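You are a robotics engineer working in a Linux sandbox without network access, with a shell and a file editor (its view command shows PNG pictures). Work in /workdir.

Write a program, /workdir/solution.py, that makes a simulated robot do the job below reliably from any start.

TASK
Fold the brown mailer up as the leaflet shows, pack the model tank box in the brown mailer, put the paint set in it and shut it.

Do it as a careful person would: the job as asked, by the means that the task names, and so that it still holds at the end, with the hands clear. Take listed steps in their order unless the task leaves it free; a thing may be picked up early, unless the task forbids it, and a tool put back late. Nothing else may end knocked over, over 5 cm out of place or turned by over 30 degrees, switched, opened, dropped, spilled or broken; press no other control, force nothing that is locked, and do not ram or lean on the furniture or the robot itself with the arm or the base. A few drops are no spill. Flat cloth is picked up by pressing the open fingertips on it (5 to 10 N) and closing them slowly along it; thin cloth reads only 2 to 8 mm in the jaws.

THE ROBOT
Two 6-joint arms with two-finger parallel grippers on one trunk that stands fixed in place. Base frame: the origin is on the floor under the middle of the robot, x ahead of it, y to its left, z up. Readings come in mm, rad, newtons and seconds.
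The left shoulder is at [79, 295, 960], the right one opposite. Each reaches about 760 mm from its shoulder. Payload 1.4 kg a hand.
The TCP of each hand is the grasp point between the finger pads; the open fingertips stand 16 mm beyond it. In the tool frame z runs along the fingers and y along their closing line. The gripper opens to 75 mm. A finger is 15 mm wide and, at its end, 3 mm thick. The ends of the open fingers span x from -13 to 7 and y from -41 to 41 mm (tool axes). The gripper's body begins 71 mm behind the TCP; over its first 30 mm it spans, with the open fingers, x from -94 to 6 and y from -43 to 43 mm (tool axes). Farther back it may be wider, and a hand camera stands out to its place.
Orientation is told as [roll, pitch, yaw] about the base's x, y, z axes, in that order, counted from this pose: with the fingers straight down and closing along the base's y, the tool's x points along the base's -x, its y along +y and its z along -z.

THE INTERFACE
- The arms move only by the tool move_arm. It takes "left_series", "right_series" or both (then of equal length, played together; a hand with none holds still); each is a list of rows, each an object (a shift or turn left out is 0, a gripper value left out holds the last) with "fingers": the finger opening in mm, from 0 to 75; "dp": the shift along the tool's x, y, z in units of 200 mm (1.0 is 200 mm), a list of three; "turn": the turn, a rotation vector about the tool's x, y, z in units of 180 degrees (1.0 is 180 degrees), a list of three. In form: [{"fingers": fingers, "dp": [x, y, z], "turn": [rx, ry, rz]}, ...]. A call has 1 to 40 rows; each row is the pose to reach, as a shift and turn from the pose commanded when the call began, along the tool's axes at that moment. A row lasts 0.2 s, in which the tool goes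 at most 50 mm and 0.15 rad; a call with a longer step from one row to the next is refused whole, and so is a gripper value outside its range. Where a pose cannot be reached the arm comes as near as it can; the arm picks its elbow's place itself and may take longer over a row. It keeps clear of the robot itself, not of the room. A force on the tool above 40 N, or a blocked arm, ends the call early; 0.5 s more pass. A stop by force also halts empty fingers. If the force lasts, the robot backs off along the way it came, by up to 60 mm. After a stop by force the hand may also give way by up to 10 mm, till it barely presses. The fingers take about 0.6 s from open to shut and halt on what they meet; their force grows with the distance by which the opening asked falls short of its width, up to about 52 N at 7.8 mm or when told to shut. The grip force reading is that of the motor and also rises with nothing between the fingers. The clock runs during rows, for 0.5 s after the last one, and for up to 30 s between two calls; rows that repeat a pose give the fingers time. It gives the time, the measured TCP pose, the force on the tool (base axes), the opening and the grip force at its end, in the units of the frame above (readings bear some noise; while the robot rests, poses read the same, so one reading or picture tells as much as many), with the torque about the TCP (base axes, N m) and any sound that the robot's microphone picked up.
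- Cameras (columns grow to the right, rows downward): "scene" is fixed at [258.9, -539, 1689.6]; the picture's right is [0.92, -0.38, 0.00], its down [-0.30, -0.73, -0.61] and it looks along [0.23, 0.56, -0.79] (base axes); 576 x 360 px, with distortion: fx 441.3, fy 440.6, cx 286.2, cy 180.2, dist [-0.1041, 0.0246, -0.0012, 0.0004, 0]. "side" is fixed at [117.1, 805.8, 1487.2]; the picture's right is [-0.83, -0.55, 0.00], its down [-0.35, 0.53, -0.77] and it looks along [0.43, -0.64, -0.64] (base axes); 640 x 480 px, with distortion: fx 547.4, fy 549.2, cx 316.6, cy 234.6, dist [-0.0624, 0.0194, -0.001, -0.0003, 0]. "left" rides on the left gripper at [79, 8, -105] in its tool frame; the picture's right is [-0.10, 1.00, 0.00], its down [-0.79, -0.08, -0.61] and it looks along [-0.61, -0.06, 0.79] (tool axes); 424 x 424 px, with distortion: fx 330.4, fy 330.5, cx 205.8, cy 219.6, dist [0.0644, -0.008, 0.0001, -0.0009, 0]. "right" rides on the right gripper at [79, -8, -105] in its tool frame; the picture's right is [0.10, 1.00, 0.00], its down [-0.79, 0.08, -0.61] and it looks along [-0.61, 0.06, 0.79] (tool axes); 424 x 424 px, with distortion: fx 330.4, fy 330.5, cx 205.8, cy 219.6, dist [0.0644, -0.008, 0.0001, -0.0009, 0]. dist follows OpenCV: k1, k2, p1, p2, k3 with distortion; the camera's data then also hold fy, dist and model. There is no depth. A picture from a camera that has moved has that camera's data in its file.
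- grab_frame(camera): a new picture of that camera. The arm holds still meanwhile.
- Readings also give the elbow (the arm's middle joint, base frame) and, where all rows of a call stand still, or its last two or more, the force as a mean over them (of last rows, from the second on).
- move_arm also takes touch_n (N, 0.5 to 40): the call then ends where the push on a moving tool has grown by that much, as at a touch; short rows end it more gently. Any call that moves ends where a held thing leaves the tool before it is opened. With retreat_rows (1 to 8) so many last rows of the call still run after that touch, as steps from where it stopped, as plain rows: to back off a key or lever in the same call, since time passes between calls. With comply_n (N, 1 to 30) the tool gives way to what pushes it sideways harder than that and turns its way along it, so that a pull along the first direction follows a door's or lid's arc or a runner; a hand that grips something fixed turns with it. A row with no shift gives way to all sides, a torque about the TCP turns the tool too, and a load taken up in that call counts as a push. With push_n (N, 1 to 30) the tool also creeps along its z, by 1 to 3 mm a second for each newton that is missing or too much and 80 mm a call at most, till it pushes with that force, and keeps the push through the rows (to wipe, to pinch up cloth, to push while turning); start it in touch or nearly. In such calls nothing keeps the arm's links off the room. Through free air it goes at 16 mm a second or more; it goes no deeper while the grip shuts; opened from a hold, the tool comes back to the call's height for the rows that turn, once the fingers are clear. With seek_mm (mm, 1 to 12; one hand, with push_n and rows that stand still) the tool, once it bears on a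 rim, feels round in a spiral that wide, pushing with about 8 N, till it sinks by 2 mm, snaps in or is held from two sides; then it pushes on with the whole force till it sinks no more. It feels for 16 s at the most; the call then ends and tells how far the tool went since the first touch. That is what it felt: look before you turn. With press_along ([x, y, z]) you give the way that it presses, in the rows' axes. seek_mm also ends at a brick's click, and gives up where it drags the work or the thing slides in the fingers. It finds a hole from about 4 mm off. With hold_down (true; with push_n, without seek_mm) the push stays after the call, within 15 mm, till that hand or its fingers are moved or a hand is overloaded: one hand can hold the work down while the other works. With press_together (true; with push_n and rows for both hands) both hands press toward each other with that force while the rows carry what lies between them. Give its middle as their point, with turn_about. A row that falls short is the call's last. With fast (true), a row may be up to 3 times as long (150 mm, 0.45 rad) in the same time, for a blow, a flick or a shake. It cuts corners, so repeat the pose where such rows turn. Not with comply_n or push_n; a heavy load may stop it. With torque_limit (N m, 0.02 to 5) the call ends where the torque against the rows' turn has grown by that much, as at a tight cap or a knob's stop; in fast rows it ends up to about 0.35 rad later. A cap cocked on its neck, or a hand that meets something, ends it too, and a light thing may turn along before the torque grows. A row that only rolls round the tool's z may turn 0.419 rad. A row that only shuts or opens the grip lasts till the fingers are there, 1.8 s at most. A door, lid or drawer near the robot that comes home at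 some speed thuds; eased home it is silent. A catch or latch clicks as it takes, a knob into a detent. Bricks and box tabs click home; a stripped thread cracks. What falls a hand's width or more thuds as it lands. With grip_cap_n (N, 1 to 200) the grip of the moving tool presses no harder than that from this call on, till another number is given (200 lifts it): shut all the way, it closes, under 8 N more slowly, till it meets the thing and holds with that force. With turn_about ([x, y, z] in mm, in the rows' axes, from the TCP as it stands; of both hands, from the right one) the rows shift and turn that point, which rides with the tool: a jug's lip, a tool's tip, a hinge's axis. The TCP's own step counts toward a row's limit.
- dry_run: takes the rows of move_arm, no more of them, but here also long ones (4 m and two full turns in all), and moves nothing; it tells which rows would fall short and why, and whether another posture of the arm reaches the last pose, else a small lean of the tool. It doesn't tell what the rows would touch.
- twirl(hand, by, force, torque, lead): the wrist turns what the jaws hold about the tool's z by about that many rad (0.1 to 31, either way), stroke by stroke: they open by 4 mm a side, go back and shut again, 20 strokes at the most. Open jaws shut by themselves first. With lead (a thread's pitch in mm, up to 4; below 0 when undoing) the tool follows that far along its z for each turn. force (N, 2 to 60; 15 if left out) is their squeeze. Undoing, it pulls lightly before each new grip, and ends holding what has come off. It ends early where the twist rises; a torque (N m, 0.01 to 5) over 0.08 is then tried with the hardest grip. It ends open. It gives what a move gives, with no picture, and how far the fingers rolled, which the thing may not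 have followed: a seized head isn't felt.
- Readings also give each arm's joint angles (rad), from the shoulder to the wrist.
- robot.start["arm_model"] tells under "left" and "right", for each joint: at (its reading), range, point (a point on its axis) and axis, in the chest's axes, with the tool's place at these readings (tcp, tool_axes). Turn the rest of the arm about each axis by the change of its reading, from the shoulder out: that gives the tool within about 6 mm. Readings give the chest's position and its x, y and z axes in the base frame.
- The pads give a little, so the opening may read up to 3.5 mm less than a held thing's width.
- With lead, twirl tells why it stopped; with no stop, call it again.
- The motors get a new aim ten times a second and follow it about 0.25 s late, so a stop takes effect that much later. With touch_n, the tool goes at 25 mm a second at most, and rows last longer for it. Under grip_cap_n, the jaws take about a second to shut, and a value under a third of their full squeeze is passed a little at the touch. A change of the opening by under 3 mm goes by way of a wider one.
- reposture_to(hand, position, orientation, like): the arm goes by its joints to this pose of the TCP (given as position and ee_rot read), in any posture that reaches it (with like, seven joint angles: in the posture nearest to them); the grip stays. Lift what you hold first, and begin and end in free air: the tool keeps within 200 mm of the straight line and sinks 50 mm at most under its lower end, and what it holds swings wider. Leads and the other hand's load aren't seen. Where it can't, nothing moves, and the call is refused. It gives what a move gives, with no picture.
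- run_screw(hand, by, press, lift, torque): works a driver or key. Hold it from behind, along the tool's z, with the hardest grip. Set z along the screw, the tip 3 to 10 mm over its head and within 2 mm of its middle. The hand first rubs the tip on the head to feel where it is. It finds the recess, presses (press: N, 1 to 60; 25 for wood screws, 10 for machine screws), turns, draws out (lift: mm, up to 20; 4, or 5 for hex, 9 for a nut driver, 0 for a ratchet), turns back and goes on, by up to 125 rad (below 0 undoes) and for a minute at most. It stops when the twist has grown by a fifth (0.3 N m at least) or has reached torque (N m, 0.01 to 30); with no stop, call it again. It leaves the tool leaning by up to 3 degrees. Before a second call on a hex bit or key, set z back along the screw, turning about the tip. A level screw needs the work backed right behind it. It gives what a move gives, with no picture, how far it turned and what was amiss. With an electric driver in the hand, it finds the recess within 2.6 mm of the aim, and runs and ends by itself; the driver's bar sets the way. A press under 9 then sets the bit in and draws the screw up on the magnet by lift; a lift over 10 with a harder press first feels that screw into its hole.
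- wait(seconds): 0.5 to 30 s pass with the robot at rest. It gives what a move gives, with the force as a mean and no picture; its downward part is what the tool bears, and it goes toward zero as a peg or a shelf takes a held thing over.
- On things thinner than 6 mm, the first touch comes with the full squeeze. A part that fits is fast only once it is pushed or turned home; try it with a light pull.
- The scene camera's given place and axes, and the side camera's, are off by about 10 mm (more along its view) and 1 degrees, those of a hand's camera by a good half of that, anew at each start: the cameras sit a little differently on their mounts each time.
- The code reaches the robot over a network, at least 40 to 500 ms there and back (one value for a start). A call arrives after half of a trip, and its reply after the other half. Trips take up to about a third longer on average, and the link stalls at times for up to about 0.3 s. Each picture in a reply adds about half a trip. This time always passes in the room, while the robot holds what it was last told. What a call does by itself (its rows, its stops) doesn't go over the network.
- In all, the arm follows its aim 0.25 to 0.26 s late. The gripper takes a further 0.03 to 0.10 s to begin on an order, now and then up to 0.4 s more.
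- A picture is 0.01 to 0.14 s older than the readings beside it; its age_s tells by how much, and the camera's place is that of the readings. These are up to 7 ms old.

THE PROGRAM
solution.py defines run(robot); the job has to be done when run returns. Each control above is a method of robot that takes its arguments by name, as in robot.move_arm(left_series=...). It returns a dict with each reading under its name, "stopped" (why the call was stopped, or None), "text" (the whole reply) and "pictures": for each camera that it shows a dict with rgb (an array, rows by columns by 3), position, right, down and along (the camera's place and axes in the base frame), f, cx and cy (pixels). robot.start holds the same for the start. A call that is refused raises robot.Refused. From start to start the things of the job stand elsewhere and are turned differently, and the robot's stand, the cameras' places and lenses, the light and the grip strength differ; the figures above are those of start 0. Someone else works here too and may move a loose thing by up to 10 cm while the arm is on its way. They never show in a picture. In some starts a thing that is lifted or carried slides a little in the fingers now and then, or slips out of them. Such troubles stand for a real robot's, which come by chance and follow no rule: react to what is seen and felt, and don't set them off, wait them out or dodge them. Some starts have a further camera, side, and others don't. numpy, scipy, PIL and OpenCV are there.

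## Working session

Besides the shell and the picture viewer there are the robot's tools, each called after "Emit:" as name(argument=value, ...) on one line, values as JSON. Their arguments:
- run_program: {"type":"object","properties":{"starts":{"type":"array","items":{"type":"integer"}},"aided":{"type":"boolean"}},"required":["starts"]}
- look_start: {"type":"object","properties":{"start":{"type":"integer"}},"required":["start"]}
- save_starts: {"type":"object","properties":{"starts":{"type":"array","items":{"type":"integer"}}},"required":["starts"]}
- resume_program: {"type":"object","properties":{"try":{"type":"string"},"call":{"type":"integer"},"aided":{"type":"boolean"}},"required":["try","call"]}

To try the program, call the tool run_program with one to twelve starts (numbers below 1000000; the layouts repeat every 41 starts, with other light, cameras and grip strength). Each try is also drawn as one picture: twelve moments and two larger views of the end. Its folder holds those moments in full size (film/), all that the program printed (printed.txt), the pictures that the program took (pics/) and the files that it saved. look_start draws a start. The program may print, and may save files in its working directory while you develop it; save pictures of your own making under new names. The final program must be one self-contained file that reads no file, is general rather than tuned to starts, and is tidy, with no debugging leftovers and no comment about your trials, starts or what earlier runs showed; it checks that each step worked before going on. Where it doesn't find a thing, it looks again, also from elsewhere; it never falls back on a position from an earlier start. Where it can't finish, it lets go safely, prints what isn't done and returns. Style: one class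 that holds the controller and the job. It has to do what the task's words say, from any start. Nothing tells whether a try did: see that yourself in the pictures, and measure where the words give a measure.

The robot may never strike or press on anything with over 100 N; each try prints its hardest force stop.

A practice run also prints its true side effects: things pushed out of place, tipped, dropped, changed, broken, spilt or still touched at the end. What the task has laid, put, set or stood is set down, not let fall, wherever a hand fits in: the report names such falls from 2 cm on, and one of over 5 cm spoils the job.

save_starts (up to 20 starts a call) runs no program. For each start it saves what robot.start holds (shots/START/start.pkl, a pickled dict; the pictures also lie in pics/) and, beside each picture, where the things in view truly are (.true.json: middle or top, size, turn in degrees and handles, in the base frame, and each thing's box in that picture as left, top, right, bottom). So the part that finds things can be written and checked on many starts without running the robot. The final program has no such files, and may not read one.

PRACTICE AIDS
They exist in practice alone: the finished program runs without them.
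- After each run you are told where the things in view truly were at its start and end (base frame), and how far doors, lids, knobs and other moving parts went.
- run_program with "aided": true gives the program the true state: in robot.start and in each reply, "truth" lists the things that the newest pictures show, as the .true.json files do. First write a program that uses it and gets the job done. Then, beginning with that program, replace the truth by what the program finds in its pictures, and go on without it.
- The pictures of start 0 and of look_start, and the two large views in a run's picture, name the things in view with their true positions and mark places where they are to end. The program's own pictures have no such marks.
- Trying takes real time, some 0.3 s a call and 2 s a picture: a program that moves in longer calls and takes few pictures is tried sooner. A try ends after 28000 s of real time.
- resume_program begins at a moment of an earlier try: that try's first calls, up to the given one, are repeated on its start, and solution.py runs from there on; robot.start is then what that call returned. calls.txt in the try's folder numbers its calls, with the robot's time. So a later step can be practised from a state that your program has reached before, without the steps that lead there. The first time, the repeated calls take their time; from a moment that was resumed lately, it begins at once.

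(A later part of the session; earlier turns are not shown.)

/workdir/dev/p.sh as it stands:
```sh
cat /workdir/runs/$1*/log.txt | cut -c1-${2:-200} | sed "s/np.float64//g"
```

Emit:
run_program(starts=[47,102,73,97,94,85,51,43], aided=true)

```text
start 47: the program ran to its end; ended at 493 s after 230 calls; force stops 1, the hardest at 40 N; side effects: mailer front is still touched; picture: runs/067_start47/film.png
truly, at the start (base frame, mm): brown mailer middle [359.0, -21.0, 751.0], turned -83.0 degrees; model tank box middle [369.0, 354.0, 760.0], turned -59.0 degrees; brown mailer inside top [363.0, -20.0, 753.0], turned -83.0 degrees; paint set middle [631.0, -86.0, 758.0], turned -169.0 degrees; brown mailer left inner wall middle [338.0, 164.0, 751.0], turned to -0.0 degrees (shut 90.0, open 0.0); brown mailer right front ear middle [292.0, -137.0, 751.0], turned to -0.0 degrees (shut 90.0, open 0.0); brown mailer left wall top middle [342.0, 131.0, 751.0], turned to -0.0 degrees (shut 90.0, open 0.0); brown mailer right outer wall middle [373.0, -139.0, 751.0], turned to 0.0 degrees (shut 90.0, open 0.0); brown mailer front wall middle [278.0, -30.0, 751.0], turned to 0.0 degrees (shut 90.0, open 0.0); brown mailer left outer wall middle [346.0, 97.0, 751.0], turned to 0.0 degrees (shut 90.0, open 0.0); brown mailer right wall top middle [377.0, -173.0, 751.0], turned to -0.0 degrees (shut 90.0, open 0.0); brown mailer left back ear middle [427.0, 95.0, 751.0], turned to 0.0 degrees (shut 90.0, open 0.0); brown mailer right inner wall middle [381.0, -206.0, 751.0], turned to -0.0 degrees (shut 90.0, open 0.0); brown mailer right back ear middle [452.0, -119.0, 751.0], turned to 0.0 degrees (shut 90.0, open 0.0); brown mailer left front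 ear middle [267.0, 77.0, 751.0], turned to -0.0 degrees (shut 90.0, open 0.0); brown mailer back wall middle [441.0, -12.0, 751.0], turned to -0.0 degrees (shut 90.0, open 0.0)
truly, at the end (base frame, mm): brown mailer middle [380.0, -34.0, 755.0], turned -94.0 degrees; model tank box middle [369.0, 354.0, 760.0], turned -59.0 degrees; brown mailer inside top [384.0, -34.0, 757.0], turned -94.0 degrees; paint set middle [672.0, -129.0, 758.0], turned -148.0 degrees; brown mailer front wall middle [328.0, -29.0, 786.0], turned to 88.0 degrees (shut 90.0, open 0.0); brown mailer left front ear middle [336.0, 78.0, 781.0], turned to 0.1 degrees (shut 90.0, open 0.0); brown mailer right inner wall middle [374.0, -134.0, 824.0], turned to 72.5 degrees (shut 90.0, open 0.0); brown mailer right wall top middle [372.0, -161.0, 809.0], turned to 32.1 degrees (shut 90.0, open 0.0); brown mailer left outer wall middle [389.0, 85.0, 752.0], turned to 1.9 degrees (shut 90.0, open 0.0); brown mailer right front ear middle [345.0, -116.0, 788.0], turned to 89.8 degrees (shut 90.0, open 0.0); brown mailer right outer wall middle [373.0, -141.0, 782.0], turned to 49.0 degrees (shut 90.0, open 0.0); brown mailer right lid wing middle [446.0, -135.0, 866.0], turned to 0.2 degrees (shut 90.0, open 0.0); brown mailer right back ear middle [409.0, -125.0, 790.0], turned to 77.1 degrees (shut 90.0, open 0.0); brown mailer back wall middle [438.0, -37.0, 784.0], turned to 79.4 degrees (shut 90.0, open 0.0); brown mailer left wall top middle [391.0, 118.0, 752.0], turned to 0.8 degrees (shut 90.0, open 0.0); brown mailer left back ear middle [452.0, 68.0, 778.0], turned to -18.0 degrees (shut 90.0, open 0.0)
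truly, parts that move: brown mailer left inner wall turns from 90 (shut) to 0 (open) degrees: -0 at the start, -0 to 0.5 on the way, 0.4 at the end; brown mailer right front ear turns from 90 (shut) to 0 (open) degrees: -0 at the start, -1.4 to 172 on the way, 89.8 at the end; brown mailer left wall top turns from 90 (shut) to 0 (open) degrees: -0 at the start, -0.4 to 1.5 on the way, 0.8 at the end; brown mailer right outer wall turns from 90 (shut) to 0 (open) degrees: 0 at the start, 0 to 90.5 on the way, 49 at the end; brown mailer front wall turns from 90 (shut) to 0 (open) degrees: 0 at the start, 0 to 130.4 on the way, 88 at the end; brown mailer left outer wall turns from 90 (shut) to 0 (open) degrees: 0 at the start, 0 to 3 on the way, 1.9 at the end; brown mailer right wall top turns from 90 (shut) to 0 (open) degrees: -0 at the start, -0.1 to 60.9 on the way, 32.1 at the end; brown mailer left back ear turns from 90 (shut) to 0 (open) degrees: 0 at the start, -41.6 to 2.2 on the way, -18 at the end
[230 t491] at trouble front=88 back=79 lbe=-18 lo=2 rfe=90 rbe=77 ro=49 rt=32 ri=72 x=380 y=-34 yaw=-94 tilt=2 real s 886

start 102: the program ran to its end; ended at 660 s after 372 calls; force stops 0; side effects: none; picture: runs/067_start102/film.png
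truly, at the start (base frame, mm): brown mailer middle [353.0, 33.0, 751.0], turned -95.0 degrees; model tank box middle [427.0, 425.0, 760.0], turned -105.0 degrees; brown mailer inside top [357.0, 32.0, 753.0], turned -95.0 degrees; paint set middle [647.0, -105.0, 758.0], turned 141.0 degrees; brown mailer left inner wall middle [371.0, 218.0, 751.0], turned to -0.0 degrees (shut 90.0, open 0.0); brown mailer left wall top middle [368.0, 185.0, 751.0], turned to -0.0 degrees (shut 90.0, open 0.0); brown mailer left outer wall middle [365.0, 151.0, 751.0], turned to -0.0 degrees (shut 90.0, open 0.0); brown mailer left front ear middle [283.0, 147.0, 751.0], turned to -0.0 degrees (shut 90.0, open 0.0); brown mailer left back ear middle [444.0, 132.0, 751.0], turned to 0.0 degrees (shut 90.0, open 0.0); brown mailer front wall middle [272.0, 41.0, 751.0], turned to 0.0 degrees (shut 90.0, open 0.0); brown mailer left lid wing middle [525.0, 116.0, 751.0], turned to 0.0 degrees (shut 90.0, open 0.0); brown mailer right inner wall middle [336.0, -152.0, 751.0], turned to -0.0 degrees (shut 90.0, open 0.0); brown mailer back wall middle [435.0, 25.0, 751.0], turned to -0.0 degrees (shut 90.0, open 0.0); brown mailer right wall top middle [339.0, -119.0, 751.0], turned to -0.0 degrees (shut 90.0, open 0.0); brown mailer lid middle [515.0, 18.0, 751.0], turned to -0.0 degrees (shut 90.0, open 0.0); brown mailer right outer wall middle [342.0, -86.0, 751.0], turned to -0.0 degrees (shut 90.0, open 0.0)
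truly, at the end (base frame, mm): brown mailer middle [372.0, 31.0, 751.0], turned -99.0 degrees; model tank box middle [427.0, 425.0, 760.0], turned -105.0 degrees; brown mailer inside top [376.0, 31.0, 753.0], turned -99.0 degrees; paint set middle [649.0, -123.0, 758.0], turned 150.0 degrees; brown mailer right wall top middle [358.0, -53.0, 813.0], turned to 85.9 degrees (shut 90.0, open 0.0); brown mailer right front ear middle [328.0, -48.0, 782.0], turned to 89.4 degrees (shut 90.0, open 0.0); brown mailer right lid wing middle [361.0, -45.0, 788.0], turned to 89.0 degrees (shut 90.0, open 0.0); brown mailer right outer wall middle [358.0, -56.0, 782.0], turned to 89.6 degrees (shut 90.0, open 0.0); brown mailer right inner wall middle [359.0, -49.0, 783.0], turned to 93.4 degrees (shut 90.0, open 0.0); brown mailer right back ear middle [386.0, -57.0, 780.0], turned to 89.5 degrees (shut 90.0, open 0.0); brown mailer lid middle [372.0, 31.0, 810.0], turned to 91.3 degrees (shut 90.0, open 0.0); brown mailer tuck flap middle [324.0, 39.0, 781.0], turned to 88.2 degrees (shut 90.0, open 0.0); brown mailer front wall middle [319.0, 40.0, 782.0], turned to 86.8 degrees (shut 90.0, open 0.0); brown mailer back wall middle [422.0, 23.0, 782.0], turned to 91.3 degrees (shut 90.0, open 0.0); brown mailer left wall top middle [385.0, 115.0, 813.0], turned to 87.5 degrees (shut 90.0, open 0.0); brown mailer left lid wing middle [385.0, 108.0, 788.0], turned to 89.0 degrees (shut 90.0, open 0.0)
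truly, parts that move: brown mailer left inner wall turns from 90 (shut) to 0 (open) degrees: -0 at the start, -0 to 110.8 on the way, 91.8 at the end; brown mailer left wall top turns from 90 (shut) to 0 (open) degrees: -0 at the start, -0.4 to 98.5 on the way, 87.5 at the end; brown mailer left outer wall turns from 90 (shut) to 0 (open) degrees: -0 at the start, -0 to 90.4 on the way, 89.6 at the end; brown mailer left front ear turns from 90 (shut) to 0 (open) degrees: -0 at the start, -1.1 to 167.9 on the way, 89.4 at the end; brown mailer left back ear turns from 90 (shut) to 0 (open) degrees: 0 at the start, -38.1 to 172 on the way, 89.5 at the end; brown mailer front wall turns from 90 (shut) to 0 (open) degrees: 0 at the start, 0 to 130.7 on the way, 86.8 at the end; brown mailer left lid wing turns from 90 (shut) to 0 (open) degrees: 0 at the start, 0 to 163.3 on the way, 89 at the end; brown mailer right inner wall turns from 90 (shut) to 0 (open) degrees: -0 at the start, -0 to 110.9 on the way, 93.4 at the end
[372 t651] end front=87 back=91 lid=91 tuck=88 lt=88 lw=89 rfe=89 rbe=90 ro=90 rt=86 ri=93 rw=89 x=372 y=31 yaw=-99 real s 1279

start 73: the program ran to its end; ended at 681 s after 408 calls; force stops 0; side effects: none; picture: runs/067_start73/film.png
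truly, at the start (base frame, mm): brown mailer middle [367.0, -10.0, 751.0], turned -92.0 degrees; model tank box middle [440.0, 268.0, 760.0], turned -35.0 degrees; brown mailer inside top [371.0, -10.0, 753.0], turned -92.0 degrees; paint set middle [568.0, -231.0, 758.0], turned -57.0 degrees; brown mailer left front ear middle [291.0, 101.0, 751.0], turned to -0.0 degrees (shut 90.0, open 0.0); brown mailer left outer wall middle [372.0, 109.0, 751.0], turned to -0.0 degrees (shut 90.0, open 0.0); brown mailer left wall top middle [373.0, 143.0, 751.0], turned to -0.0 degrees (shut 90.0, open 0.0); brown mailer left inner wall middle [375.0, 176.0, 751.0], turned to -0.0 degrees (shut 90.0, open 0.0); brown mailer front wall middle [285.0, -6.0, 751.0], turned to 0.0 degrees (shut 90.0, open 0.0); brown mailer left back ear middle [452.0, 94.0, 751.0], turned to 0.0 degrees (shut 90.0, open 0.0); brown mailer back wall middle [449.0, -13.0, 751.0], turned to -0.0 degrees (shut 90.0, open 0.0); brown mailer left lid wing middle [533.0, 82.0, 751.0], turned to 0.0 degrees (shut 90.0, open 0.0); brown mailer right front ear middle [281.0, -114.0, 751.0], turned to -0.0 degrees (shut 90.0, open 0.0); brown mailer right outer wall middle [361.0, -129.0, 751.0], turned to -0.0 degrees (shut 90.0, open 0.0); brown mailer lid middle [529.0, -17.0, 751.0], turned to -0.0 degrees (shut 90.0, open 0.0); brown mailer right back ear middle [442.0, -121.0, 751.0], turned to 0.0 degrees (shut 90.0, open 0.0)
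truly, at the end (base frame, mm): brown mailer middle [361.0, -22.0, 751.0], turned -108.0 degrees; model tank box middle [440.0, 268.0, 760.0], turned -35.0 degrees; brown mailer inside top [364.0, -24.0, 753.0], turned -108.0 degrees; paint set middle [568.0, -231.0, 758.0], turned -57.0 degrees; brown mailer right wall top middle [335.0, -104.0, 813.0], turned to 82.5 degrees (shut 90.0, open 0.0); brown mailer right front ear middle [306.0, -94.0, 782.0], turned to 89.4 degrees (shut 90.0, open 0.0); brown mailer right lid wing middle [338.0, -97.0, 788.0], turned to 89.1 degrees (shut 90.0, open 0.0); brown mailer right outer wall middle [334.0, -107.0, 782.0], turned to 89.6 degrees (shut 90.0, open 0.0); brown mailer right inner wall middle [336.0, -100.0, 784.0], turned to 96.8 degrees (shut 90.0, open 0.0); brown mailer right back ear middle [362.0, -112.0, 780.0], turned to 89.5 degrees (shut 90.0, open 0.0); brown mailer lid middle [361.0, -23.0, 810.0], turned to 91.4 degrees (shut 90.0, open 0.0); brown mailer tuck flap middle [314.0, -8.0, 781.0], turned to 88.1 degrees (shut 90.0, open 0.0); brown mailer front wall middle [310.0, -6.0, 782.0], turned to 86.9 degrees (shut 90.0, open 0.0); brown mailer back wall middle [409.0, -38.0, 782.0], turned to 91.3 degrees (shut 90.0, open 0.0); brown mailer left wall top middle [386.0, 59.0, 813.0], turned to 84.8 degrees (shut 90.0, open 0.0); brown mailer left lid wing middle [385.0, 51.0, 788.0], turned to 89.0 degrees (shut 90.0, open 0.0)
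truly, parts that move: brown mailer left front ear turns from 90 (shut) to 0 (open) degrees: -0 at the start, -1.4 to 169.2 on the way, 89.4 at the end; brown mailer left outer wall turns from 90 (shut) to 0 (open) degrees: -0 at the start, -0 to 90.4 on the way, 89.6 at the end; brown mailer left wall top turns from 90 (shut) to 0 (open) degrees: -0 at the start, -0.4 to 91.6 on the way, 84.8 at the end; brown mailer left inner wall turns from 90 (shut) to 0 (open) degrees: -0 at the start, -0 to 112.3 on the way, 94.5 at the end; brown mailer front wall turns from 90 (shut) to 0 (open) degrees: 0 at the start, 0 to 129.8 on the way, 86.9 at the end; brown mailer left back ear turns from 90 (shut) to 0 (open) degrees: 0 at the start, -35.8 to 172 on the way, 89.5 at the end; brown mailer back wall turns from 90 (shut) to 0 (open) degrees: -0 at the start, -0.1 to 151.9 on the way, 91.3 at the end; brown mailer left lid wing turns from 90 (shut) to 0 (open) degrees: 0 at the start, 0 to 172 on the way, 89 at the end
[408 t672] end front=87 back=91 lid=91 tuck=88 lt=85 lw=89 rfe=89 rbe=90 ro=90 rt=82 ri=97 rw=89 x=361 y=-22 yaw=-108 real s 1377

start 97: the program ran to its end; ended at 675 s after 395 calls; force stops 0; side effects: none; picture: runs/067_start97/film.png
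truly, at the start (base frame, mm): brown mailer middle [352.0, -45.0, 751.0], turned -82.0 degrees; model tank box middle [354.0, 335.0, 760.0], turned 98.0 degrees; brown mailer inside top [356.0, -44.0, 753.0], turned -82.0 degrees; paint set middle [644.0, -171.0, 758.0], turned 157.0 degrees; brown mailer left inner wall middle [325.0, 139.0, 751.0], turned to -0.0 degrees (shut 90.0, open 0.0); brown mailer right front ear middle [288.0, -163.0, 751.0], turned to -0.0 degrees (shut 90.0, open 0.0); brown mailer left wall top middle [330.0, 107.0, 751.0], turned to -0.0 degrees (shut 90.0, open 0.0); brown mailer right outer wall middle [370.0, -162.0, 751.0], turned to -0.0 degrees (shut 90.0, open 0.0); brown mailer left outer wall middle [335.0, 73.0, 751.0], turned to -0.0 degrees (shut 90.0, open 0.0); brown mailer front wall middle [271.0, -56.0, 751.0], turned to 0.0 degrees (shut 90.0, open 0.0); brown mailer right wall top middle [375.0, -196.0, 751.0], turned to -0.0 degrees (shut 90.0, open 0.0); brown mailer left front ear middle [257.0, 50.0, 751.0], turned to -0.0 degrees (shut 90.0, open 0.0); brown mailer right inner wall middle [379.0, -228.0, 751.0], turned to -0.0 degrees (shut 90.0, open 0.0); brown mailer left back ear middle [416.0, 74.0, 751.0], turned to 0.0 degrees (shut 90.0, open 0.0); brown mailer right back ear middle [448.0, -139.0, 751.0], turned to 0.0 degrees (shut 90.0, open 0.0); brown mailer back wall middle [433.0, -32.0, 751.0], turned to -0.0 degrees (shut 90.0, open 0.0)
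truly, at the end (base frame, mm): brown mailer middle [356.0, -58.0, 751.0], turned -103.0 degrees; model tank box middle [354.0, 335.0, 760.0], turned 98.0 degrees; brown mailer inside top [360.0, -59.0, 753.0], turned -103.0 degrees; paint set middle [644.0, -201.0, 758.0], turned -171.0 degrees; brown mailer right wall top middle [337.0, -142.0, 813.0], turned to 85.6 degrees (shut 90.0, open 0.0); brown mailer right front ear middle [308.0, -135.0, 781.0], turned to 89.4 degrees (shut 90.0, open 0.0); brown mailer right lid wing middle [340.0, -134.0, 788.0], turned to 89.0 degrees (shut 90.0, open 0.0); brown mailer right outer wall middle [336.0, -145.0, 782.0], turned to 89.6 degrees (shut 90.0, open 0.0); brown mailer right inner wall middle [338.0, -138.0, 783.0], turned to 93.7 degrees (shut 90.0, open 0.0); brown mailer right back ear middle [365.0, -148.0, 780.0], turned to 89.5 degrees (shut 90.0, open 0.0); brown mailer lid middle [356.0, -58.0, 810.0], turned to 91.4 degrees (shut 90.0, open 0.0); brown mailer front wall middle [305.0, -47.0, 782.0], turned to 89.1 degrees (shut 90.0, open 0.0); brown mailer tuck flap middle [308.0, -48.0, 781.0], turned to 88.2 degrees (shut 90.0, open 0.0); brown mailer back wall middle [405.0, -70.0, 782.0], turned to 91.3 degrees (shut 90.0, open 0.0); brown mailer left wall top middle [375.0, 25.0, 813.0], turned to 85.3 degrees (shut 90.0, open 0.0); brown mailer left lid wing middle [374.0, 17.0, 788.0], turned to 89.0 degrees (shut 90.0, open 0.0)
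truly, parts that move: brown mailer left inner wall turns from 90 (shut) to 0 (open) degrees: -0 at the start, -0 to 110.5 on the way, 94 at the end; brown mailer right front ear turns from 90 (shut) to 0 (open) degrees: -0 at the start, -1.1 to 165.8 on the way, 89.4 at the end; brown mailer left wall top turns from 90 (shut) to 0 (open) degrees: -0 at the start, -0.4 to 97.1 on the way, 85.3 at the end; brown mailer right outer wall turns from 90 (shut) to 0 (open) degrees: -0 at the start, -0 to 90.4 on the way, 89.6 at the end; brown mailer left outer wall turns from 90 (shut) to 0 (open) degrees: -0 at the start, -0.6 to 90.4 on the way, 89.6 at the end; brown mailer front wall turns from 90 (shut) to 0 (open) degrees: 0 at the start, 0 to 130.4 on the way, 89.1 at the end; brown mailer right wall top turns from 90 (shut) to 0 (open) degrees: -0 at the start, -0.1 to 93.6 on the way, 85.6 at the end; brown mailer left front ear turns from 90 (shut) to 0 (open) degrees: -0 at the start, -1.1 to 169.8 on the way, 89.4 at the end
[395 t666] end front=89 back=91 lid=91 tuck=88 lt=85 lw=89 rfe=89 rbe=90 ro=90 rt=86 ri=94 rw=89 x=356 y=-58 yaw=-103 real s 1251

start 94: the program ran to its end; ended at 618 s after 364 calls; force stops 0; side effects: none; picture: runs/067_start94/film.png
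truly, at the start (base frame, mm): brown mailer middle [363.0, -13.0, 751.0], turned -88.0 degrees; model tank box middle [434.0, 338.0, 760.0], turned 78.0 degrees; brown mailer inside top [367.0, -13.0, 753.0], turned -88.0 degrees; paint set middle [593.0, -220.0, 758.0], turned 4.0 degrees; brown mailer right inner wall middle [370.0, -199.0, 751.0], turned to -0.0 degrees (shut 90.0, open 0.0); brown mailer right wall top middle [369.0, -166.0, 751.0], turned to -0.0 degrees (shut 90.0, open 0.0); brown mailer left inner wall middle [356.0, 173.0, 751.0], turned to -0.0 degrees (shut 90.0, open 0.0); brown mailer right front ear middle [287.0, -124.0, 751.0], turned to -0.0 degrees (shut 90.0, open 0.0); brown mailer right outer wall middle [368.0, -132.0, 751.0], turned to -0.0 degrees (shut 90.0, open 0.0); brown mailer left wall top middle [357.0, 140.0, 751.0], turned to -0.0 degrees (shut 90.0, open 0.0); mailer leaflet middle [665.0, 378.0, 883.0], turned -86.0 degrees; brown mailer left outer wall middle [358.0, 106.0, 751.0], turned to -0.0 degrees (shut 90.0, open 0.0); brown mailer left front ear middle [278.0, 91.0, 751.0], turned to -0.0 degrees (shut 90.0, open 0.0)
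truly, at the end (base frame, mm): brown mailer middle [374.0, -14.0, 751.0], turned -100.0 degrees; model tank box middle [434.0, 338.0, 760.0], turned 78.0 degrees; brown mailer inside top [378.0, -15.0, 753.0], turned -100.0 degrees; paint set middle [593.0, -220.0, 758.0], turned 4.0 degrees; brown mailer right lid wing middle [357.0, -90.0, 825.0], turned to 88.1 degrees (shut 90.0, open 0.0); brown mailer right wall top middle [359.0, -98.0, 813.0], turned to 84.2 degrees (shut 90.0, open 0.0); brown mailer right front ear middle [331.0, -93.0, 780.0], turned to 89.5 degrees (shut 90.0, open 0.0); brown mailer right outer wall middle [358.0, -101.0, 782.0], turned to 89.6 degrees (shut 90.0, open 0.0); brown mailer right inner wall middle [359.0, -94.0, 784.0], turned to 95.1 degrees (shut 90.0, open 0.0); brown mailer right back ear middle [387.0, -103.0, 780.0], turned to 89.5 degrees (shut 90.0, open 0.0); brown mailer tuck flap middle [320.0, -5.0, 863.0], turned to 57.6 degrees (shut 90.0, open 0.0); brown mailer lid middle [384.0, -16.0, 843.0], turned to 51.6 degrees (shut 90.0, open 0.0); brown mailer front wall middle [323.0, -5.0, 782.0], turned to 91.0 degrees (shut 90.0, open 0.0); brown mailer back wall middle [424.0, -23.0, 782.0], turned to 91.3 degrees (shut 90.0, open 0.0); brown mailer left lid wing middle [384.0, 63.0, 825.0], turned to 88.1 degrees (shut 90.0, open 0.0); brown mailer left wall top middle [388.0, 70.0, 813.0], turned to 85.2 degrees (shut 90.0, open 0.0)
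truly, parts that move: brown mailer right inner wall turns from 90 (shut) to 0 (open) degrees: -0 at the start, -0 to 112.6 on the way, 95.1 at the end; brown mailer right wall top turns from 90 (shut) to 0 (open) degrees: -0 at the start, -0 to 89.8 on the way, 84.2 at the end; brown mailer left inner wall turns from 90 (shut) to 0 (open) degrees: -0 at the start, -0 to 111.6 on the way, 94.1 at the end; brown mailer right front ear turns from 90 (shut) to 0 (open) degrees: -0 at the start, -1.4 to 167.3 on the way, 89.5 at the end; brown mailer right outer wall turns from 90 (shut) to 0 (open) degrees: -0 at the start, -0 to 90.4 on the way, 89.6 at the end; brown mailer left wall top turns from 90 (shut) to 0 (open) degrees: -0 at the start, -0.4 to 91.8 on the way, 85.2 at the end; brown mailer left outer wall turns from 90 (shut) to 0 (open) degrees: -0 at the start, -0 to 90.4 on the way, 89.6 at the end; brown mailer left front ear turns from 90 (shut) to 0 (open) degrees: -0 at the start, -1.3 to 167.5 on the way, 89.5 at the end
[364 t609] end front=91 back=91 lid=52 tuck=58 lt=85 lw=88 rfe=90 rbe=90 ro=90 rt=84 ri=95 rw=88 x=374 y=-14 yaw=-100 real s 1206

start 85: the program ran to its end; ended at 676 s after 404 calls; force stops 0; side effects: none; picture: runs/067_start85/film.png
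truly, at the start (base frame, mm): brown mailer middle [349.0, -78.0, 751.0], turned -59.0 degrees; model tank box middle [423.0, 310.0, 760.0], turned -158.0 degrees; brown mailer inside top [353.0, -76.0, 753.0], turned -59.0 degrees; paint set middle [614.0, -260.0, 758.0], turned -13.0 degrees; brown mailer left inner wall middle [255.0, 82.0, 751.0], turned to -0.0 degrees (shut 90.0, open 0.0); brown mailer left wall top middle [271.0, 53.0, 751.0], turned to -0.0 degrees (shut 90.0, open 0.0); brown mailer left back ear middle [364.0, 55.0, 751.0], turned to 0.0 degrees (shut 90.0, open 0.0); brown mailer left outer wall middle [289.0, 24.0, 751.0], turned to -0.0 degrees (shut 90.0, open 0.0); brown mailer left lid wing middle [438.0, 90.0, 751.0], turned to 0.0 degrees (shut 90.0, open 0.0); brown mailer left front ear middle [225.0, -27.0, 751.0], turned to -0.0 degrees (shut 90.0, open 0.0); brown mailer back wall middle [420.0, -36.0, 751.0], turned to -0.0 degrees (shut 90.0, open 0.0); brown mailer lid middle [489.0, 5.0, 751.0], turned to -0.0 degrees (shut 90.0, open 0.0); brown mailer right front ear middle [335.0, -212.0, 751.0], turned to -0.0 degrees (shut 90.0, open 0.0); brown mailer front wall middle [279.0, -120.0, 751.0], turned to 0.0 degrees (shut 90.0, open 0.0); brown mailer tuck flap middle [555.0, 44.0, 751.0], turned to -0.0 degrees (shut 90.0, open 0.0); brown mailer right inner wall middle [444.0, -238.0, 751.0], turned to -0.0 degrees (shut 90.0, open 0.0)
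truly, at the end (base frame, mm): brown mailer middle [376.0, -74.0, 751.0], turned -106.0 degrees; model tank box middle [423.0, 310.0, 760.0], turned -158.0 degrees; brown mailer inside top [380.0, -75.0, 753.0], turned -106.0 degrees; paint set middle [614.0, -260.0, 758.0], turned -13.0 degrees; brown mailer right wall top middle [353.0, -156.0, 813.0], turned to 82.5 degrees (shut 90.0, open 0.0); brown mailer right lid wing middle [356.0, -149.0, 788.0], turned to 89.0 degrees (shut 90.0, open 0.0); brown mailer right front ear middle [324.0, -148.0, 781.0], turned to 89.4 degrees (shut 90.0, open 0.0); brown mailer right outer wall middle [352.0, -159.0, 782.0], turned to 89.6 degrees (shut 90.0, open 0.0); brown mailer right inner wall middle [354.0, -153.0, 784.0], turned to 96.8 degrees (shut 90.0, open 0.0); brown mailer right back ear middle [380.0, -164.0, 780.0], turned to 89.5 degrees (shut 90.0, open 0.0); brown mailer lid middle [376.0, -74.0, 810.0], turned to 91.3 degrees (shut 90.0, open 0.0); brown mailer tuck flap middle [329.0, -61.0, 781.0], turned to 88.2 degrees (shut 90.0, open 0.0); brown mailer front wall middle [326.0, -60.0, 782.0], turned to 89.1 degrees (shut 90.0, open 0.0); brown mailer back wall middle [425.0, -88.0, 782.0], turned to 91.3 degrees (shut 90.0, open 0.0); brown mailer left wall top middle [399.0, 8.0, 813.0], turned to 85.2 degrees (shut 90.0, open 0.0); brown mailer left lid wing middle [398.0, 0.0, 788.0], turned to 89.0 degrees (shut 90.0, open 0.0)
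truly, parts that move: brown mailer left inner wall turns from 90 (shut) to 0 (open) degrees: -0 at the start, -0 to 112.1 on the way, 94.1 at the end; brown mailer left wall top turns from 90 (shut) to 0 (open) degrees: -0 at the start, -0.4 to 90.9 on the way, 85.2 at the end; brown mailer left back ear turns from 90 (shut) to 0 (open) degrees: 0 at the start, -32.5 to 172 on the way, 89.5 at the end; brown mailer left outer wall turns from 90 (shut) to 0 (open) degrees: -0 at the start, -0 to 90.4 on the way, 89.6 at the end; brown mailer left lid wing turns from 90 (shut) to 0 (open) degrees: 0 at the start, 0 to 172 on the way, 89 at the end; brown mailer left front ear turns from 90 (shut) to 0 (open) degrees: -0 at the start, -1 to 166.6 on the way, 89.4 at the end; brown mailer back wall turns from 90 (shut) to 0 (open) degrees: -0 at the start, -0.1 to 151 on the way, 91.3 at the end; brown mailer lid turns from 90 (shut) to 0 (open) degrees: -0 at the start, -25.5 to 91.4 on the way, 91.3 at the end
[404 t667] end front=89 back=91 lid=91 tuck=88 lt=85 lw=89 rfe=89 rbe=90 ro=90 rt=82 ri=97 rw=89 x=376 y=-74 yaw=-106 real s 1240

start 51: the program ran to its end; ended at 85 s after 60 calls; force stops 0; side effects: none; picture: runs/067_start51/film.png
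truly, at the start (base frame, mm): brown mailer middle [328.0, -25.0, 751.0], turned -118.0 degrees; model tank box middle [384.0, 339.0, 760.0], turned 44.0 degrees; brown mailer inside top [331.0, -27.0, 753.0], turned -118.0 degrees; paint set middle [599.0, -282.0, 758.0], turned -118.0 degrees; brown mailer left front ear middle [307.0, 108.0, 751.0], turned to -0.0 degrees (shut 90.0, open 0.0); brown mailer left wall top middle [400.0, 110.0, 751.0], turned to -0.0 degrees (shut 90.0, open 0.0); brown mailer left outer wall middle [384.0, 80.0, 751.0], turned to -0.0 degrees (shut 90.0, open 0.0); brown mailer left inner wall middle [415.0, 139.0, 751.0], turned to -0.0 degrees (shut 90.0, open 0.0); brown mailer front wall middle [256.0, 14.0, 751.0], turned to 0.0 degrees (shut 90.0, open 0.0); brown mailer left back ear middle [449.0, 32.0, 751.0], turned to 0.0 degrees (shut 90.0, open 0.0); brown mailer back wall middle [400.0, -64.0, 751.0], turned to -0.0 degrees (shut 90.0, open 0.0); brown mailer right front ear middle [206.0, -82.0, 751.0], turned to -0.0 degrees (shut 90.0, open 0.0); brown mailer right inner wall middle [240.0, -189.0, 751.0], turned to -0.0 degrees (shut 90.0, open 0.0); mailer leaflet middle [593.0, 314.0, 883.0], turned -94.0 degrees; brown mailer left lid wing middle [518.0, -14.0, 751.0], turned to 0.0 degrees (shut 90.0, open 0.0); brown mailer right outer wall middle [271.0, -130.0, 751.0], turned to -0.0 degrees (shut 90.0, open 0.0)
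truly, at the end (base frame, mm): brown mailer middle [390.0, -21.0, 752.0], turned -105.0 degrees; model tank box middle [384.0, 339.0, 760.0], turned 44.0 degrees; brown mailer inside top [394.0, -22.0, 753.0], turned -105.0 degrees; paint set middle [599.0, -282.0, 758.0], turned -118.0 degrees; brown mailer right front ear middle [286.0, -104.0, 761.0], turned to 0.2 degrees (shut 90.0, open 0.0); brown mailer left outer wall middle [421.0, 94.0, 752.0], turned to 0.0 degrees (shut 90.0, open 0.0); brown mailer front wall middle [313.0, 0.0, 761.0], turned to 19.0 degrees (shut 90.0, open 0.0); brown mailer left front ear middle [342.0, 103.0, 761.0], turned to 0.0 degrees (shut 90.0, open 0.0); brown mailer left back ear middle [496.0, 62.0, 752.0], turned to 0.1 degrees (shut 90.0, open 0.0); brown mailer left wall top middle [430.0, 127.0, 752.0], turned to 0.0 degrees (shut 90.0, open 0.0); brown mailer back wall middle [470.0, -42.0, 752.0], turned to -0.0 degrees (shut 90.0, open 0.0); brown mailer right outer wall middle [359.0, -136.0, 752.0], turned to 0.0 degrees (shut 90.0, open 0.0); brown mailer left inner wall middle [438.0, 158.0, 752.0], turned to 0.0 degrees (shut 90.0, open 0.0); brown mailer right wall top middle [351.0, -169.0, 752.0], turned to -0.0 degrees (shut 90.0, open 0.0); brown mailer right inner wall middle [342.0, -201.0, 752.0], turned to 0.0 degrees (shut 90.0, open 0.0); brown mailer left lid wing middle [573.0, 33.0, 752.0], turned to 0.2 degrees (shut 90.0, open 0.0)
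truly, parts that move: brown mailer left front ear turns from 90 (shut) to 0 (open) degrees: -0 at the start, -0 to -0 on the way, 0 at the end; brown mailer left wall top turns from 90 (shut) to 0 (open) degrees: -0 at the start, -0 to -0 on the way, 0 at the end; brown mailer left outer wall turns from 90 (shut) to 0 (open) degrees: -0 at the start, -0 to 0.1 on the way, 0 at the end; brown mailer left inner wall turns from 90 (shut) to 0 (open) degrees: -0 at the start, -0 to -0 on the way, 0 at the end; brown mailer front wall turns from 90 (shut) to 0 (open) degrees: 0 at the start, 0 to 48.2 on the way, 19 at the end; brown mailer left back ear turns from 90 (shut) to 0 (open) degrees: 0 at the start, 0 to 0.1 on the way, 0.1 at the end; brown mailer back wall turns from 90 (shut) to 0 (open) degrees: -0 at the start, -0 to 0.1 on the way, -0 at the end; brown mailer right front ear turns from 90 (shut) to 0 (open) degrees: -0 at the start, -0 to 0.2 on the way, 0.2 at the end
[59 t84] at trouble front=19 x=390 y=-21 yaw=-105 real s 135

start 43: the program ran to its end; ended at 655 s after 407 calls; force stops 4, the hardest at 43 N; side effects: mailer lid is still touched; mailer flap is still touched; mailer right dust is still touched; picture: runs/067_start43/film.png
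truly, at the start (base frame, mm): brown mailer middle [356.0, -88.0, 751.0], turned -91.0 degrees; model tank box middle [424.0, 237.0, 760.0], turned -168.0 degrees; brown mailer inside top [360.0, -88.0, 753.0], turned -91.0 degrees; paint set middle [584.0, -287.0, 758.0], turned -34.0 degrees; brown mailer left front ear middle [276.0, 20.0, 751.0], turned to -0.0 degrees (shut 90.0, open 0.0); brown mailer left wall top middle [357.0, 65.0, 751.0], turned to -0.0 degrees (shut 90.0, open 0.0); brown mailer left outer wall middle [357.0, 31.0, 751.0], turned to -0.0 degrees (shut 90.0, open 0.0); brown mailer left inner wall middle [358.0, 98.0, 751.0], turned to -0.0 degrees (shut 90.0, open 0.0); brown mailer front wall middle [274.0, -87.0, 751.0], turned to 0.0 degrees (shut 90.0, open 0.0); brown mailer left back ear middle [437.0, 19.0, 751.0], turned to 0.0 degrees (shut 90.0, open 0.0); brown mailer back wall middle [438.0, -89.0, 751.0], turned to -0.0 degrees (shut 90.0, open 0.0); brown mailer right front ear middle [274.0, -195.0, 751.0], turned to -0.0 degrees (shut 90.0, open 0.0); brown mailer left lid wing middle [519.0, 10.0, 751.0], turned to 0.0 degrees (shut 90.0, open 0.0); brown mailer right outer wall middle [355.0, -207.0, 751.0], turned to -0.0 degrees (shut 90.0, open 0.0); brown mailer right inner wall middle [354.0, -274.0, 751.0], turned to -0.0 degrees (shut 90.0, open 0.0); brown mailer lid middle [518.0, -90.0, 751.0], turned to -0.0 degrees (shut 90.0, open 0.0)
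truly, at the end (base frame, mm): brown mailer middle [372.0, 17.0, 752.0], turned -126.0 degrees; model tank box middle [424.0, 237.0, 760.0], turned -168.0 degrees; brown mailer inside top [375.0, 15.0, 753.0], turned -126.0 degrees; paint set middle [584.0, -287.0, 758.0], turned -34.0 degrees; brown mailer front wall middle [330.0, 47.0, 782.0], turned to 91.2 degrees (shut 90.0, open 0.0); brown mailer right lid wing middle [371.0, -50.0, 862.0], turned to 172.0 degrees (shut 90.0, open 0.0); brown mailer left front ear middle [398.0, 103.0, 780.0], turned to 89.5 degrees (shut 90.0, open 0.0); brown mailer right wall top middle [322.0, -52.0, 813.0], turned to 83.6 degrees (shut 90.0, open 0.0); brown mailer left inner wall middle [419.0, 83.0, 782.0], turned to 85.3 degrees (shut 90.0, open 0.0); brown mailer left wall top middle [421.0, 86.0, 812.0], turned to 94.0 degrees (shut 90.0, open 0.0); brown mailer left outer wall middle [423.0, 89.0, 782.0], turned to 89.6 degrees (shut 90.0, open 0.0); brown mailer back wall middle [413.0, -13.0, 782.0], turned to 91.3 degrees (shut 90.0, open 0.0); brown mailer right front ear middle [299.0, -36.0, 780.0], turned to 89.5 degrees (shut 90.0, open 0.0); brown mailer lid middle [406.0, -7.0, 862.0], turned to 7.8 degrees (shut 90.0, open 0.0); brown mailer right inner wall middle [324.0, -49.0, 784.0], turned to 95.6 degrees (shut 90.0, open 0.0); brown mailer right back ear middle [345.0, -69.0, 780.0], turned to 89.5 degrees (shut 90.0, open 0.0)
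truly, parts that move: brown mailer left front ear turns from 90 (shut) to 0 (open) degrees: -0 at the start, -1.3 to 165.3 on the way, 89.5 at the end; brown mailer left wall top turns from 90 (shut) to 0 (open) degrees: -0 at the start, -0.5 to 94 on the way, 94 at the end; brown mailer left outer wall turns from 90 (shut) to 0 (open) degrees: -0 at the start, -0 to 90.4 on the way, 89.6 at the end; brown mailer left inner wall turns from 90 (shut) to 0 (open) degrees: -0 at the start, -0 to 111.5 on the way, 85.3 at the end; brown mailer front wall turns from 90 (shut) to 0 (open) degrees: 0 at the start, 0 to 130.6 on the way, 91.2 at the end; brown mailer left back ear turns from 90 (shut) to 0 (open) degrees: 0 at the start, -34 to 169.7 on the way, 89.5 at the end; brown mailer back wall turns from 90 (shut) to 0 (open) degrees: -0 at the start, -0 to 151.4 on the way, 91.3 at the end; brown mailer right front ear turns from 90 (shut) to 0 (open) degrees: -0 at the start, -1.4 to 167.2 on the way, 89.5 at the end
[407 t654] at trouble front=91 back=91 lid=8 lfe=90 lo=90 lt=94 li=85 rfe=90 rbe=90 rt=84 ri=96 rw=172 x=372 y=17 yaw=-126 real s 1239
```

```bash
cd /workdir
echo == 102; sh dev/p.sh 067_start102 150 | sed -n '/checkpoint tuck/,$p' | grep -v checkpoint; echo == 94; sh dev/p.sh 067_start94 150| sed -n '/checkpoint tuck/,$p' | head -20; echo == 51; sh dev/p.sh 067_start51 150 | grep -v '^    '| tail -9
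```

```text
== 102
[328 t614] shut_lid:1157.1 r(20,69,188) m(-1,5,0) F(-4,7,2) g61.8/0 tuck=56
[330 t616] shut_lid:1157.2 r(20,36,177) m(0,3,0) F(-4,6,3) g61.7/0 back=91 lid=6 tuck=66 lw=88
[332 t618] shut_lid:1157.3 r(20,18,158) m(-0,8,1) F(-2,4,3) g61.7/0 lid=15 tuck=83 lw=90
[334 t620] shut_lid:1157.4 r(20,7,141) m(0,7,1) F(1,-0,5) g62.1/0 lid=24 tuck=93 lw=93
[336 t621] shut_lid:1157.5 r(20,-4,125) m(-0,7,1) F(-4,3,4) g47.8/1 lid=27 tuck=108
[338 t622] shut_lid:1157.6 r(19,-1,114) m(-1,11,5) F(-4,1,6) g47.9/1 lid=29 tuck=120
[340 t624] shut_lid:1157.7 r(19,-5,105) m(-2,7,5) F(-3,1,4) g40.4/2 lid=37 tuck=130
[342 t625] shut_lid:1157.8 r(18,-12,95) m(-3,6,7) F(-2,1,5) g40.5/2 lid=48 rw=88
[344 t626] shut_lid:1157.9 r(18,-13,82) m(-2,7,7) F(-1,-1,7) g44.9/5 lid=57 lw=95
[346 t628] shut_lid:1159.1 r(18,-22,82) m(-2,10,2) F(2,-0,4) g47.8/4 lid=64 tuck=117
[348 t629] shut_lid:1159.2 r(19,-32,79) m(-2,10,1) F(4,-2,6) g62.3/1 front=87 lid=72 tuck=101 lw=89 x=372 yaw=-99
[350 t631] shut_lid:1159.3 r(19,-36,64) m(-1,7,-5) F(-1,-0,8) g62.3/1 lid=91 tuck=89 rt=86
[352 t632] shut_lid:1159.4 r(20,-35,63) m(0,8,-1) F(0,-0,16) g62.0/0 
[355 t636] LOOK shut ri=93
[356 t636] after lid=91 lfe=90 lbe=90 lo=90 lt=88 li=92 lw=89 rfe=89 ro=90 rt=86 ri=93 rw=89 x=372 y=31 yaw=-99
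[359 t639] press_lid:1173.3 r(10,-30,63) m(5,-3,-5) F(1,2,8) g0.1/35 
[361 t641] press_lid:1174.1 r(10,-30,62) m(5,-3,-6) F(0,2,19) g0.1/35 
[364 t645] LOOK shut 
[365 t645] pressed lid=91 lfe=89 lbe=90 lo=90 lt=88 li=92 lw=89 rfe=89 ro=90 rt=86 ri=93 rw=89 x=372 y=31 yaw=-99
[369 t651] LOOK shut 
[372 t651] end front=87 back=91 lid=91 tuck=88 lt=88 lw=89 rfe=89 rbe=90 ro=90 rt=86 ri=93 rw=89 x=372 y=31 yaw=-99
== 94
== checkpoint tuck call 315
[320 t574] shut_lid:1157.1 r(20,73,189) m(-0,5,1) F(-3,5,3) g61.8/0 tuck=60
[322 t576] shut_lid:1157.2 r(21,35,176) m(1,1,-1) F(-1,3,2) g61.8/0 back=90 lid=7 tuck=68 lw=89
[324 t578] shut_lid:1157.3 r(21,18,159) m(1,8,3) F(-3,5,2) g61.9/0 lid=14 tuck=83 lw=91
[326 t579] shut_lid:1157.4 r(22,9,142) m(1,9,2) F(-1,4,3) g61.8/0 lid=21 tuck=95 lw=94
[328 t580] shut_lid:1157.5 r(22,-1,127) m(1,11,3) F(-1,2,4) g47.7/1 lid=24 tuck=108
[330 t581] shut_lid:1157.6 r(20,-1,118) m(-0,11,8) F(-1,2,5) g47.5/1 lid=27 tuck=118
[332 t582] shut_lid:1157.7 r(20,-5,107) m(-1,7,7) F(-3,2,5) g39.3/1 lid=37 tuck=129 rw=88
[334 t584] shut_lid:1157.8 r(20,-11,96) m(-0,8,8) F(-1,1,4) g41.0/2 lid=46 lw=97
[336 t585] shut_lid:1157.9 r(19,-10,88) m(-1,10,12) F(1,-1,9) g42.0/2 lid=50 tuck=133
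[338 t586] shut_lid:1159.1 r(18,-16,92) m(-2,16,12) F(4,-2,10) g47.5/2 tuck=119
[340 t587] shut_lid:1159.2 r(19,-33,75) m(-1,9,-3) F(-1,1,3) g62.5/2 lid=78 tuck=73 lw=106 x=374 yaw=-101
[342 t588] shut_lid:1159.3 r(19,-33,69) m(-2,10,-1) F(1,2,10) g62.6/1 lid=84 tuck=58 lw=89 rw=89
[344 t590] shut_lid:1159.4 r(19,-33,67) m(-2,10,4) F(3,0,16) g62.7/0 tuck=51
[347 t593] LOOK shut lid=81
[348 t593] after lid=81 lfe=89 lbe=90 lo=90 lt=85 li=94 lw=89 rfe=89 ro=90 rt=84 ri=95 rw=89 x=374 y=-12 yaw=-101
[351 t597] press_lid:1173.3 r(8,-28,71) m(3,-2,2) F(0,0,11) g0.0/39 lid=86 tuck=48
[353 t598] press_lid:1174.1 r(10,-29,68) m(5,-3,-1) F(1,1,19) g0.0/39 tuck=36
[356 t603] LOOK shut lid=81
[357 t603] pressed lid=81 lfe=90 lbe=90 lo=90 lt=85 li=94 lw=89 rfe=90 ro=90 rt=84 ri=95 rw=89 x=374 y=-12 yaw=-101
== 51
== checkpoint pried call 54
  TXT 56 left hand out of reach, approached as far as the arm can: row 1 (row 1: the arm would meet the other arm; short by 4.0 mm and 0.0 rad)
  TXT 57 left hand out of reach, approached as far as the arm can: row 1 (row 1: the arm would meet the other arm; short by 11.0 mm and 0.052 rad)
TROUBLE a move was cut short: a pose was out of reach
  File "solution.py", line 1332, in script
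  File "solution.py", line 1280, in front
  File "solution.py", line 800, in swing_front

[59 t84] at trouble front=19 x=390 y=-21 yaw=-105
```

```bash
cd /workdir; echo == 43; sh dev/p.sh 067_start43 150 | sed -n '/checkpoint sidel/,$p' | grep -vE '^    |checkpoint' | head -32; echo == 47; sh dev/p.sh 067_start47 150 | sed -n '/checkpoint lifted/,$p' | grep -vE '^    |checkpoint' | head -30; grep -h -E "^back |leant" runs/067*/log.txt | tr '\n' ';'
```

```text
== 43
[294 t501] LOOK wings x=372 y=-80 yaw=-85
[305 t522] LOOK wings lw=79
[316 t541] LOOK wings back=85 y=-87
[334 t566] LOOK wings rt=84 ri=95 x=369 y=-77 yaw=-101
[345 t587] LOOK wings rw=86
[351 t596] LOOK shut 
[366 t623] LOOK shut x=373 y=-79
[372 t630] shut_lid:1157.1 r(19,70,191) m(-1,3,3) F(0,2,1) g62.1/0 back=83 lid=3 tuck=55
[374 t632] shut_lid:1157.2 r(21,40,178) m(1,6,2) F(-0,4,2) g61.9/0 tuck=77 x=365 yaw=-107
[376 t634] shut_lid:1157.3 r(20,21,162) m(-1,11,6) F(-0,1,2) g61.8/0 back=85 tuck=52
[378 t635] shut_lid:1157.4 r(21,29,157) m(0,29,17) F(2,3,6) g62.1/1 lid=-4
[380 t636] shut_lid:1157.5 r(20,39,155) m(-1,51,31) F(2,1,10) g48.4/1 lid=-6
[382 t637] shut_lid:1157.6 r(18,33,137) m(-3,45,27) F(1,2,6) g48.5/3 lid=-0
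[384 t638] shut_lid:1157.7 r(18,36,131) m(-2,49,32) F(-1,9,6) g41.2/4 tuck=67 x=360 y=-77 yaw=-110
[386 t640] shut_lid:1157.8 r(18,27,130) m(-2,45,42) F(3,6,9) g41.3/4 lid=5 tuck=75 lt=89 li=90 x=353 y=-72 yaw=-116
[388 t641] shut_lid:1157.9 r(17,30,128) m(-3,51,53) F(6,6,12) g43.3/6 tuck=88 lt=90 li=89
[390 t642] shut_lid:1159.1 r(15,23,125) m(-5,55,45) F(9,-1,17) g48.3/4 tuck=65 x=356 yaw=-114
[392 t643] shut_lid:1159.2 r(18,28,121) m(-3,70,43) F(9,1,19) g62.9/4 lid=-7
[394 t644] shut_lid:1159.3 r(20,36,115) m(-0,79,46) F(11,3,23) g62.9/6 lid=-12 tuck=74 li=88
[396 t645] shut_lid:1159.4 r(22,49,104) m(2,92,40) F(10,7,22) g63.8/8 back=91 lid=-33 tuck=91 lt=93
[399 t649] LOOK shut li=86 lw=63 rw=68 x=351 y=-68 yaw=-119
[400 t649] after front=90 lfe=89 lbe=90 lo=90 lt=94 li=86 lw=63 rbe=90 ro=90 rt=84 ri=96 rw=68 x=351 y=-68 yaw=-119
  reposture 402
[404 t654] press_lid:1173.3 r(11,3,109) m(6,29,41) F(11,-1,34) g1.0/54 front=91 lid=8 rw=172 x=371 y=17 yaw=-126
  TXT 405 stopped in row 2 (right hand): the force on the tool passed its limit at 43 N (the readings are from after the stop); the commanded pose is 
TROUBLE a move was cut short: stopped in row 2 (right hand): the force on the tool passed its limit at 43 N (the readings are from after the stop); th
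  File "solution.py", line 1332, in script
  File "solution.py", line 1322, in shut
  File "solution.py", line 1174, in press_lid

[407 t654] at trouble front=91 back=91 lid=8 lfe=90 lo=90 lt=94 li=85 rfe=90 rbe=90 rt=84 ri=96 rw=172 x=372 y=17 yaw=-126
== 47
[139 t262] LOOK back lbe=-24 rbe=-24 rw=2
  (back unseen) {'centre': [392.0, -142.0, 862.0], 'handles': [[387.0, -163.0, 872.0]], 'moves': 'turns', 'axis': [-0.06, 0.01, -1.0], 'pivot': [397.0
back 22 86.0 -0.1
[154 t283] LOOK sides front=89 back=83 x=374 y=-28 yaw=-91
[162 t312] LOOK fold_ears back=81 rbe=57
[175 t344] LOOK sides back=70 lbe=-17 rfe=90 x=380 y=-22
[179 t362] LOOK sides back=87
  TXT 194 stopped in row 8 (right hand): the held thing left the tool; the commanded pose is now the measured one
  reposture 197
[198 t401] LOOK sides back=73 lo=3 rbe=72 ro=49 rt=32 ri=72 y=-32 yaw=-94 tilt=3
[202 t419] LOOK sides back=83 rbe=77 ro=40
[213 t446] LOOK sides front=88 back=80 ro=49 y=-34
[217 t464] LOOK sides back=83 ro=43 x=378 y=-32 tilt=1
[228 t491] LOOK sides back=79 ro=49 x=380 y=-34
TROUBLE need
  File "solution.py", line 1332, in script
  File "solution.py", line 1300, in sides
  File "solution.py", line 1237, in need

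[230 t491] at trouble front=88 back=79 lbe=-18 lo=2 rfe=90 rbe=77 ro=49 rt=32 ri=72 x=380 y=-34 yaw=-94 tilt=2
back 22 86.0 -0.4;back 22 86.0 -0.1;back 22 86.0 -0.1;back 22 86.0 0.1;  TXT 297 the right forearm leant on something, up to 8 N;back 22 86.0 0.0;back 22 86.0 -0.0;back 22 86.0 -0.1;
```

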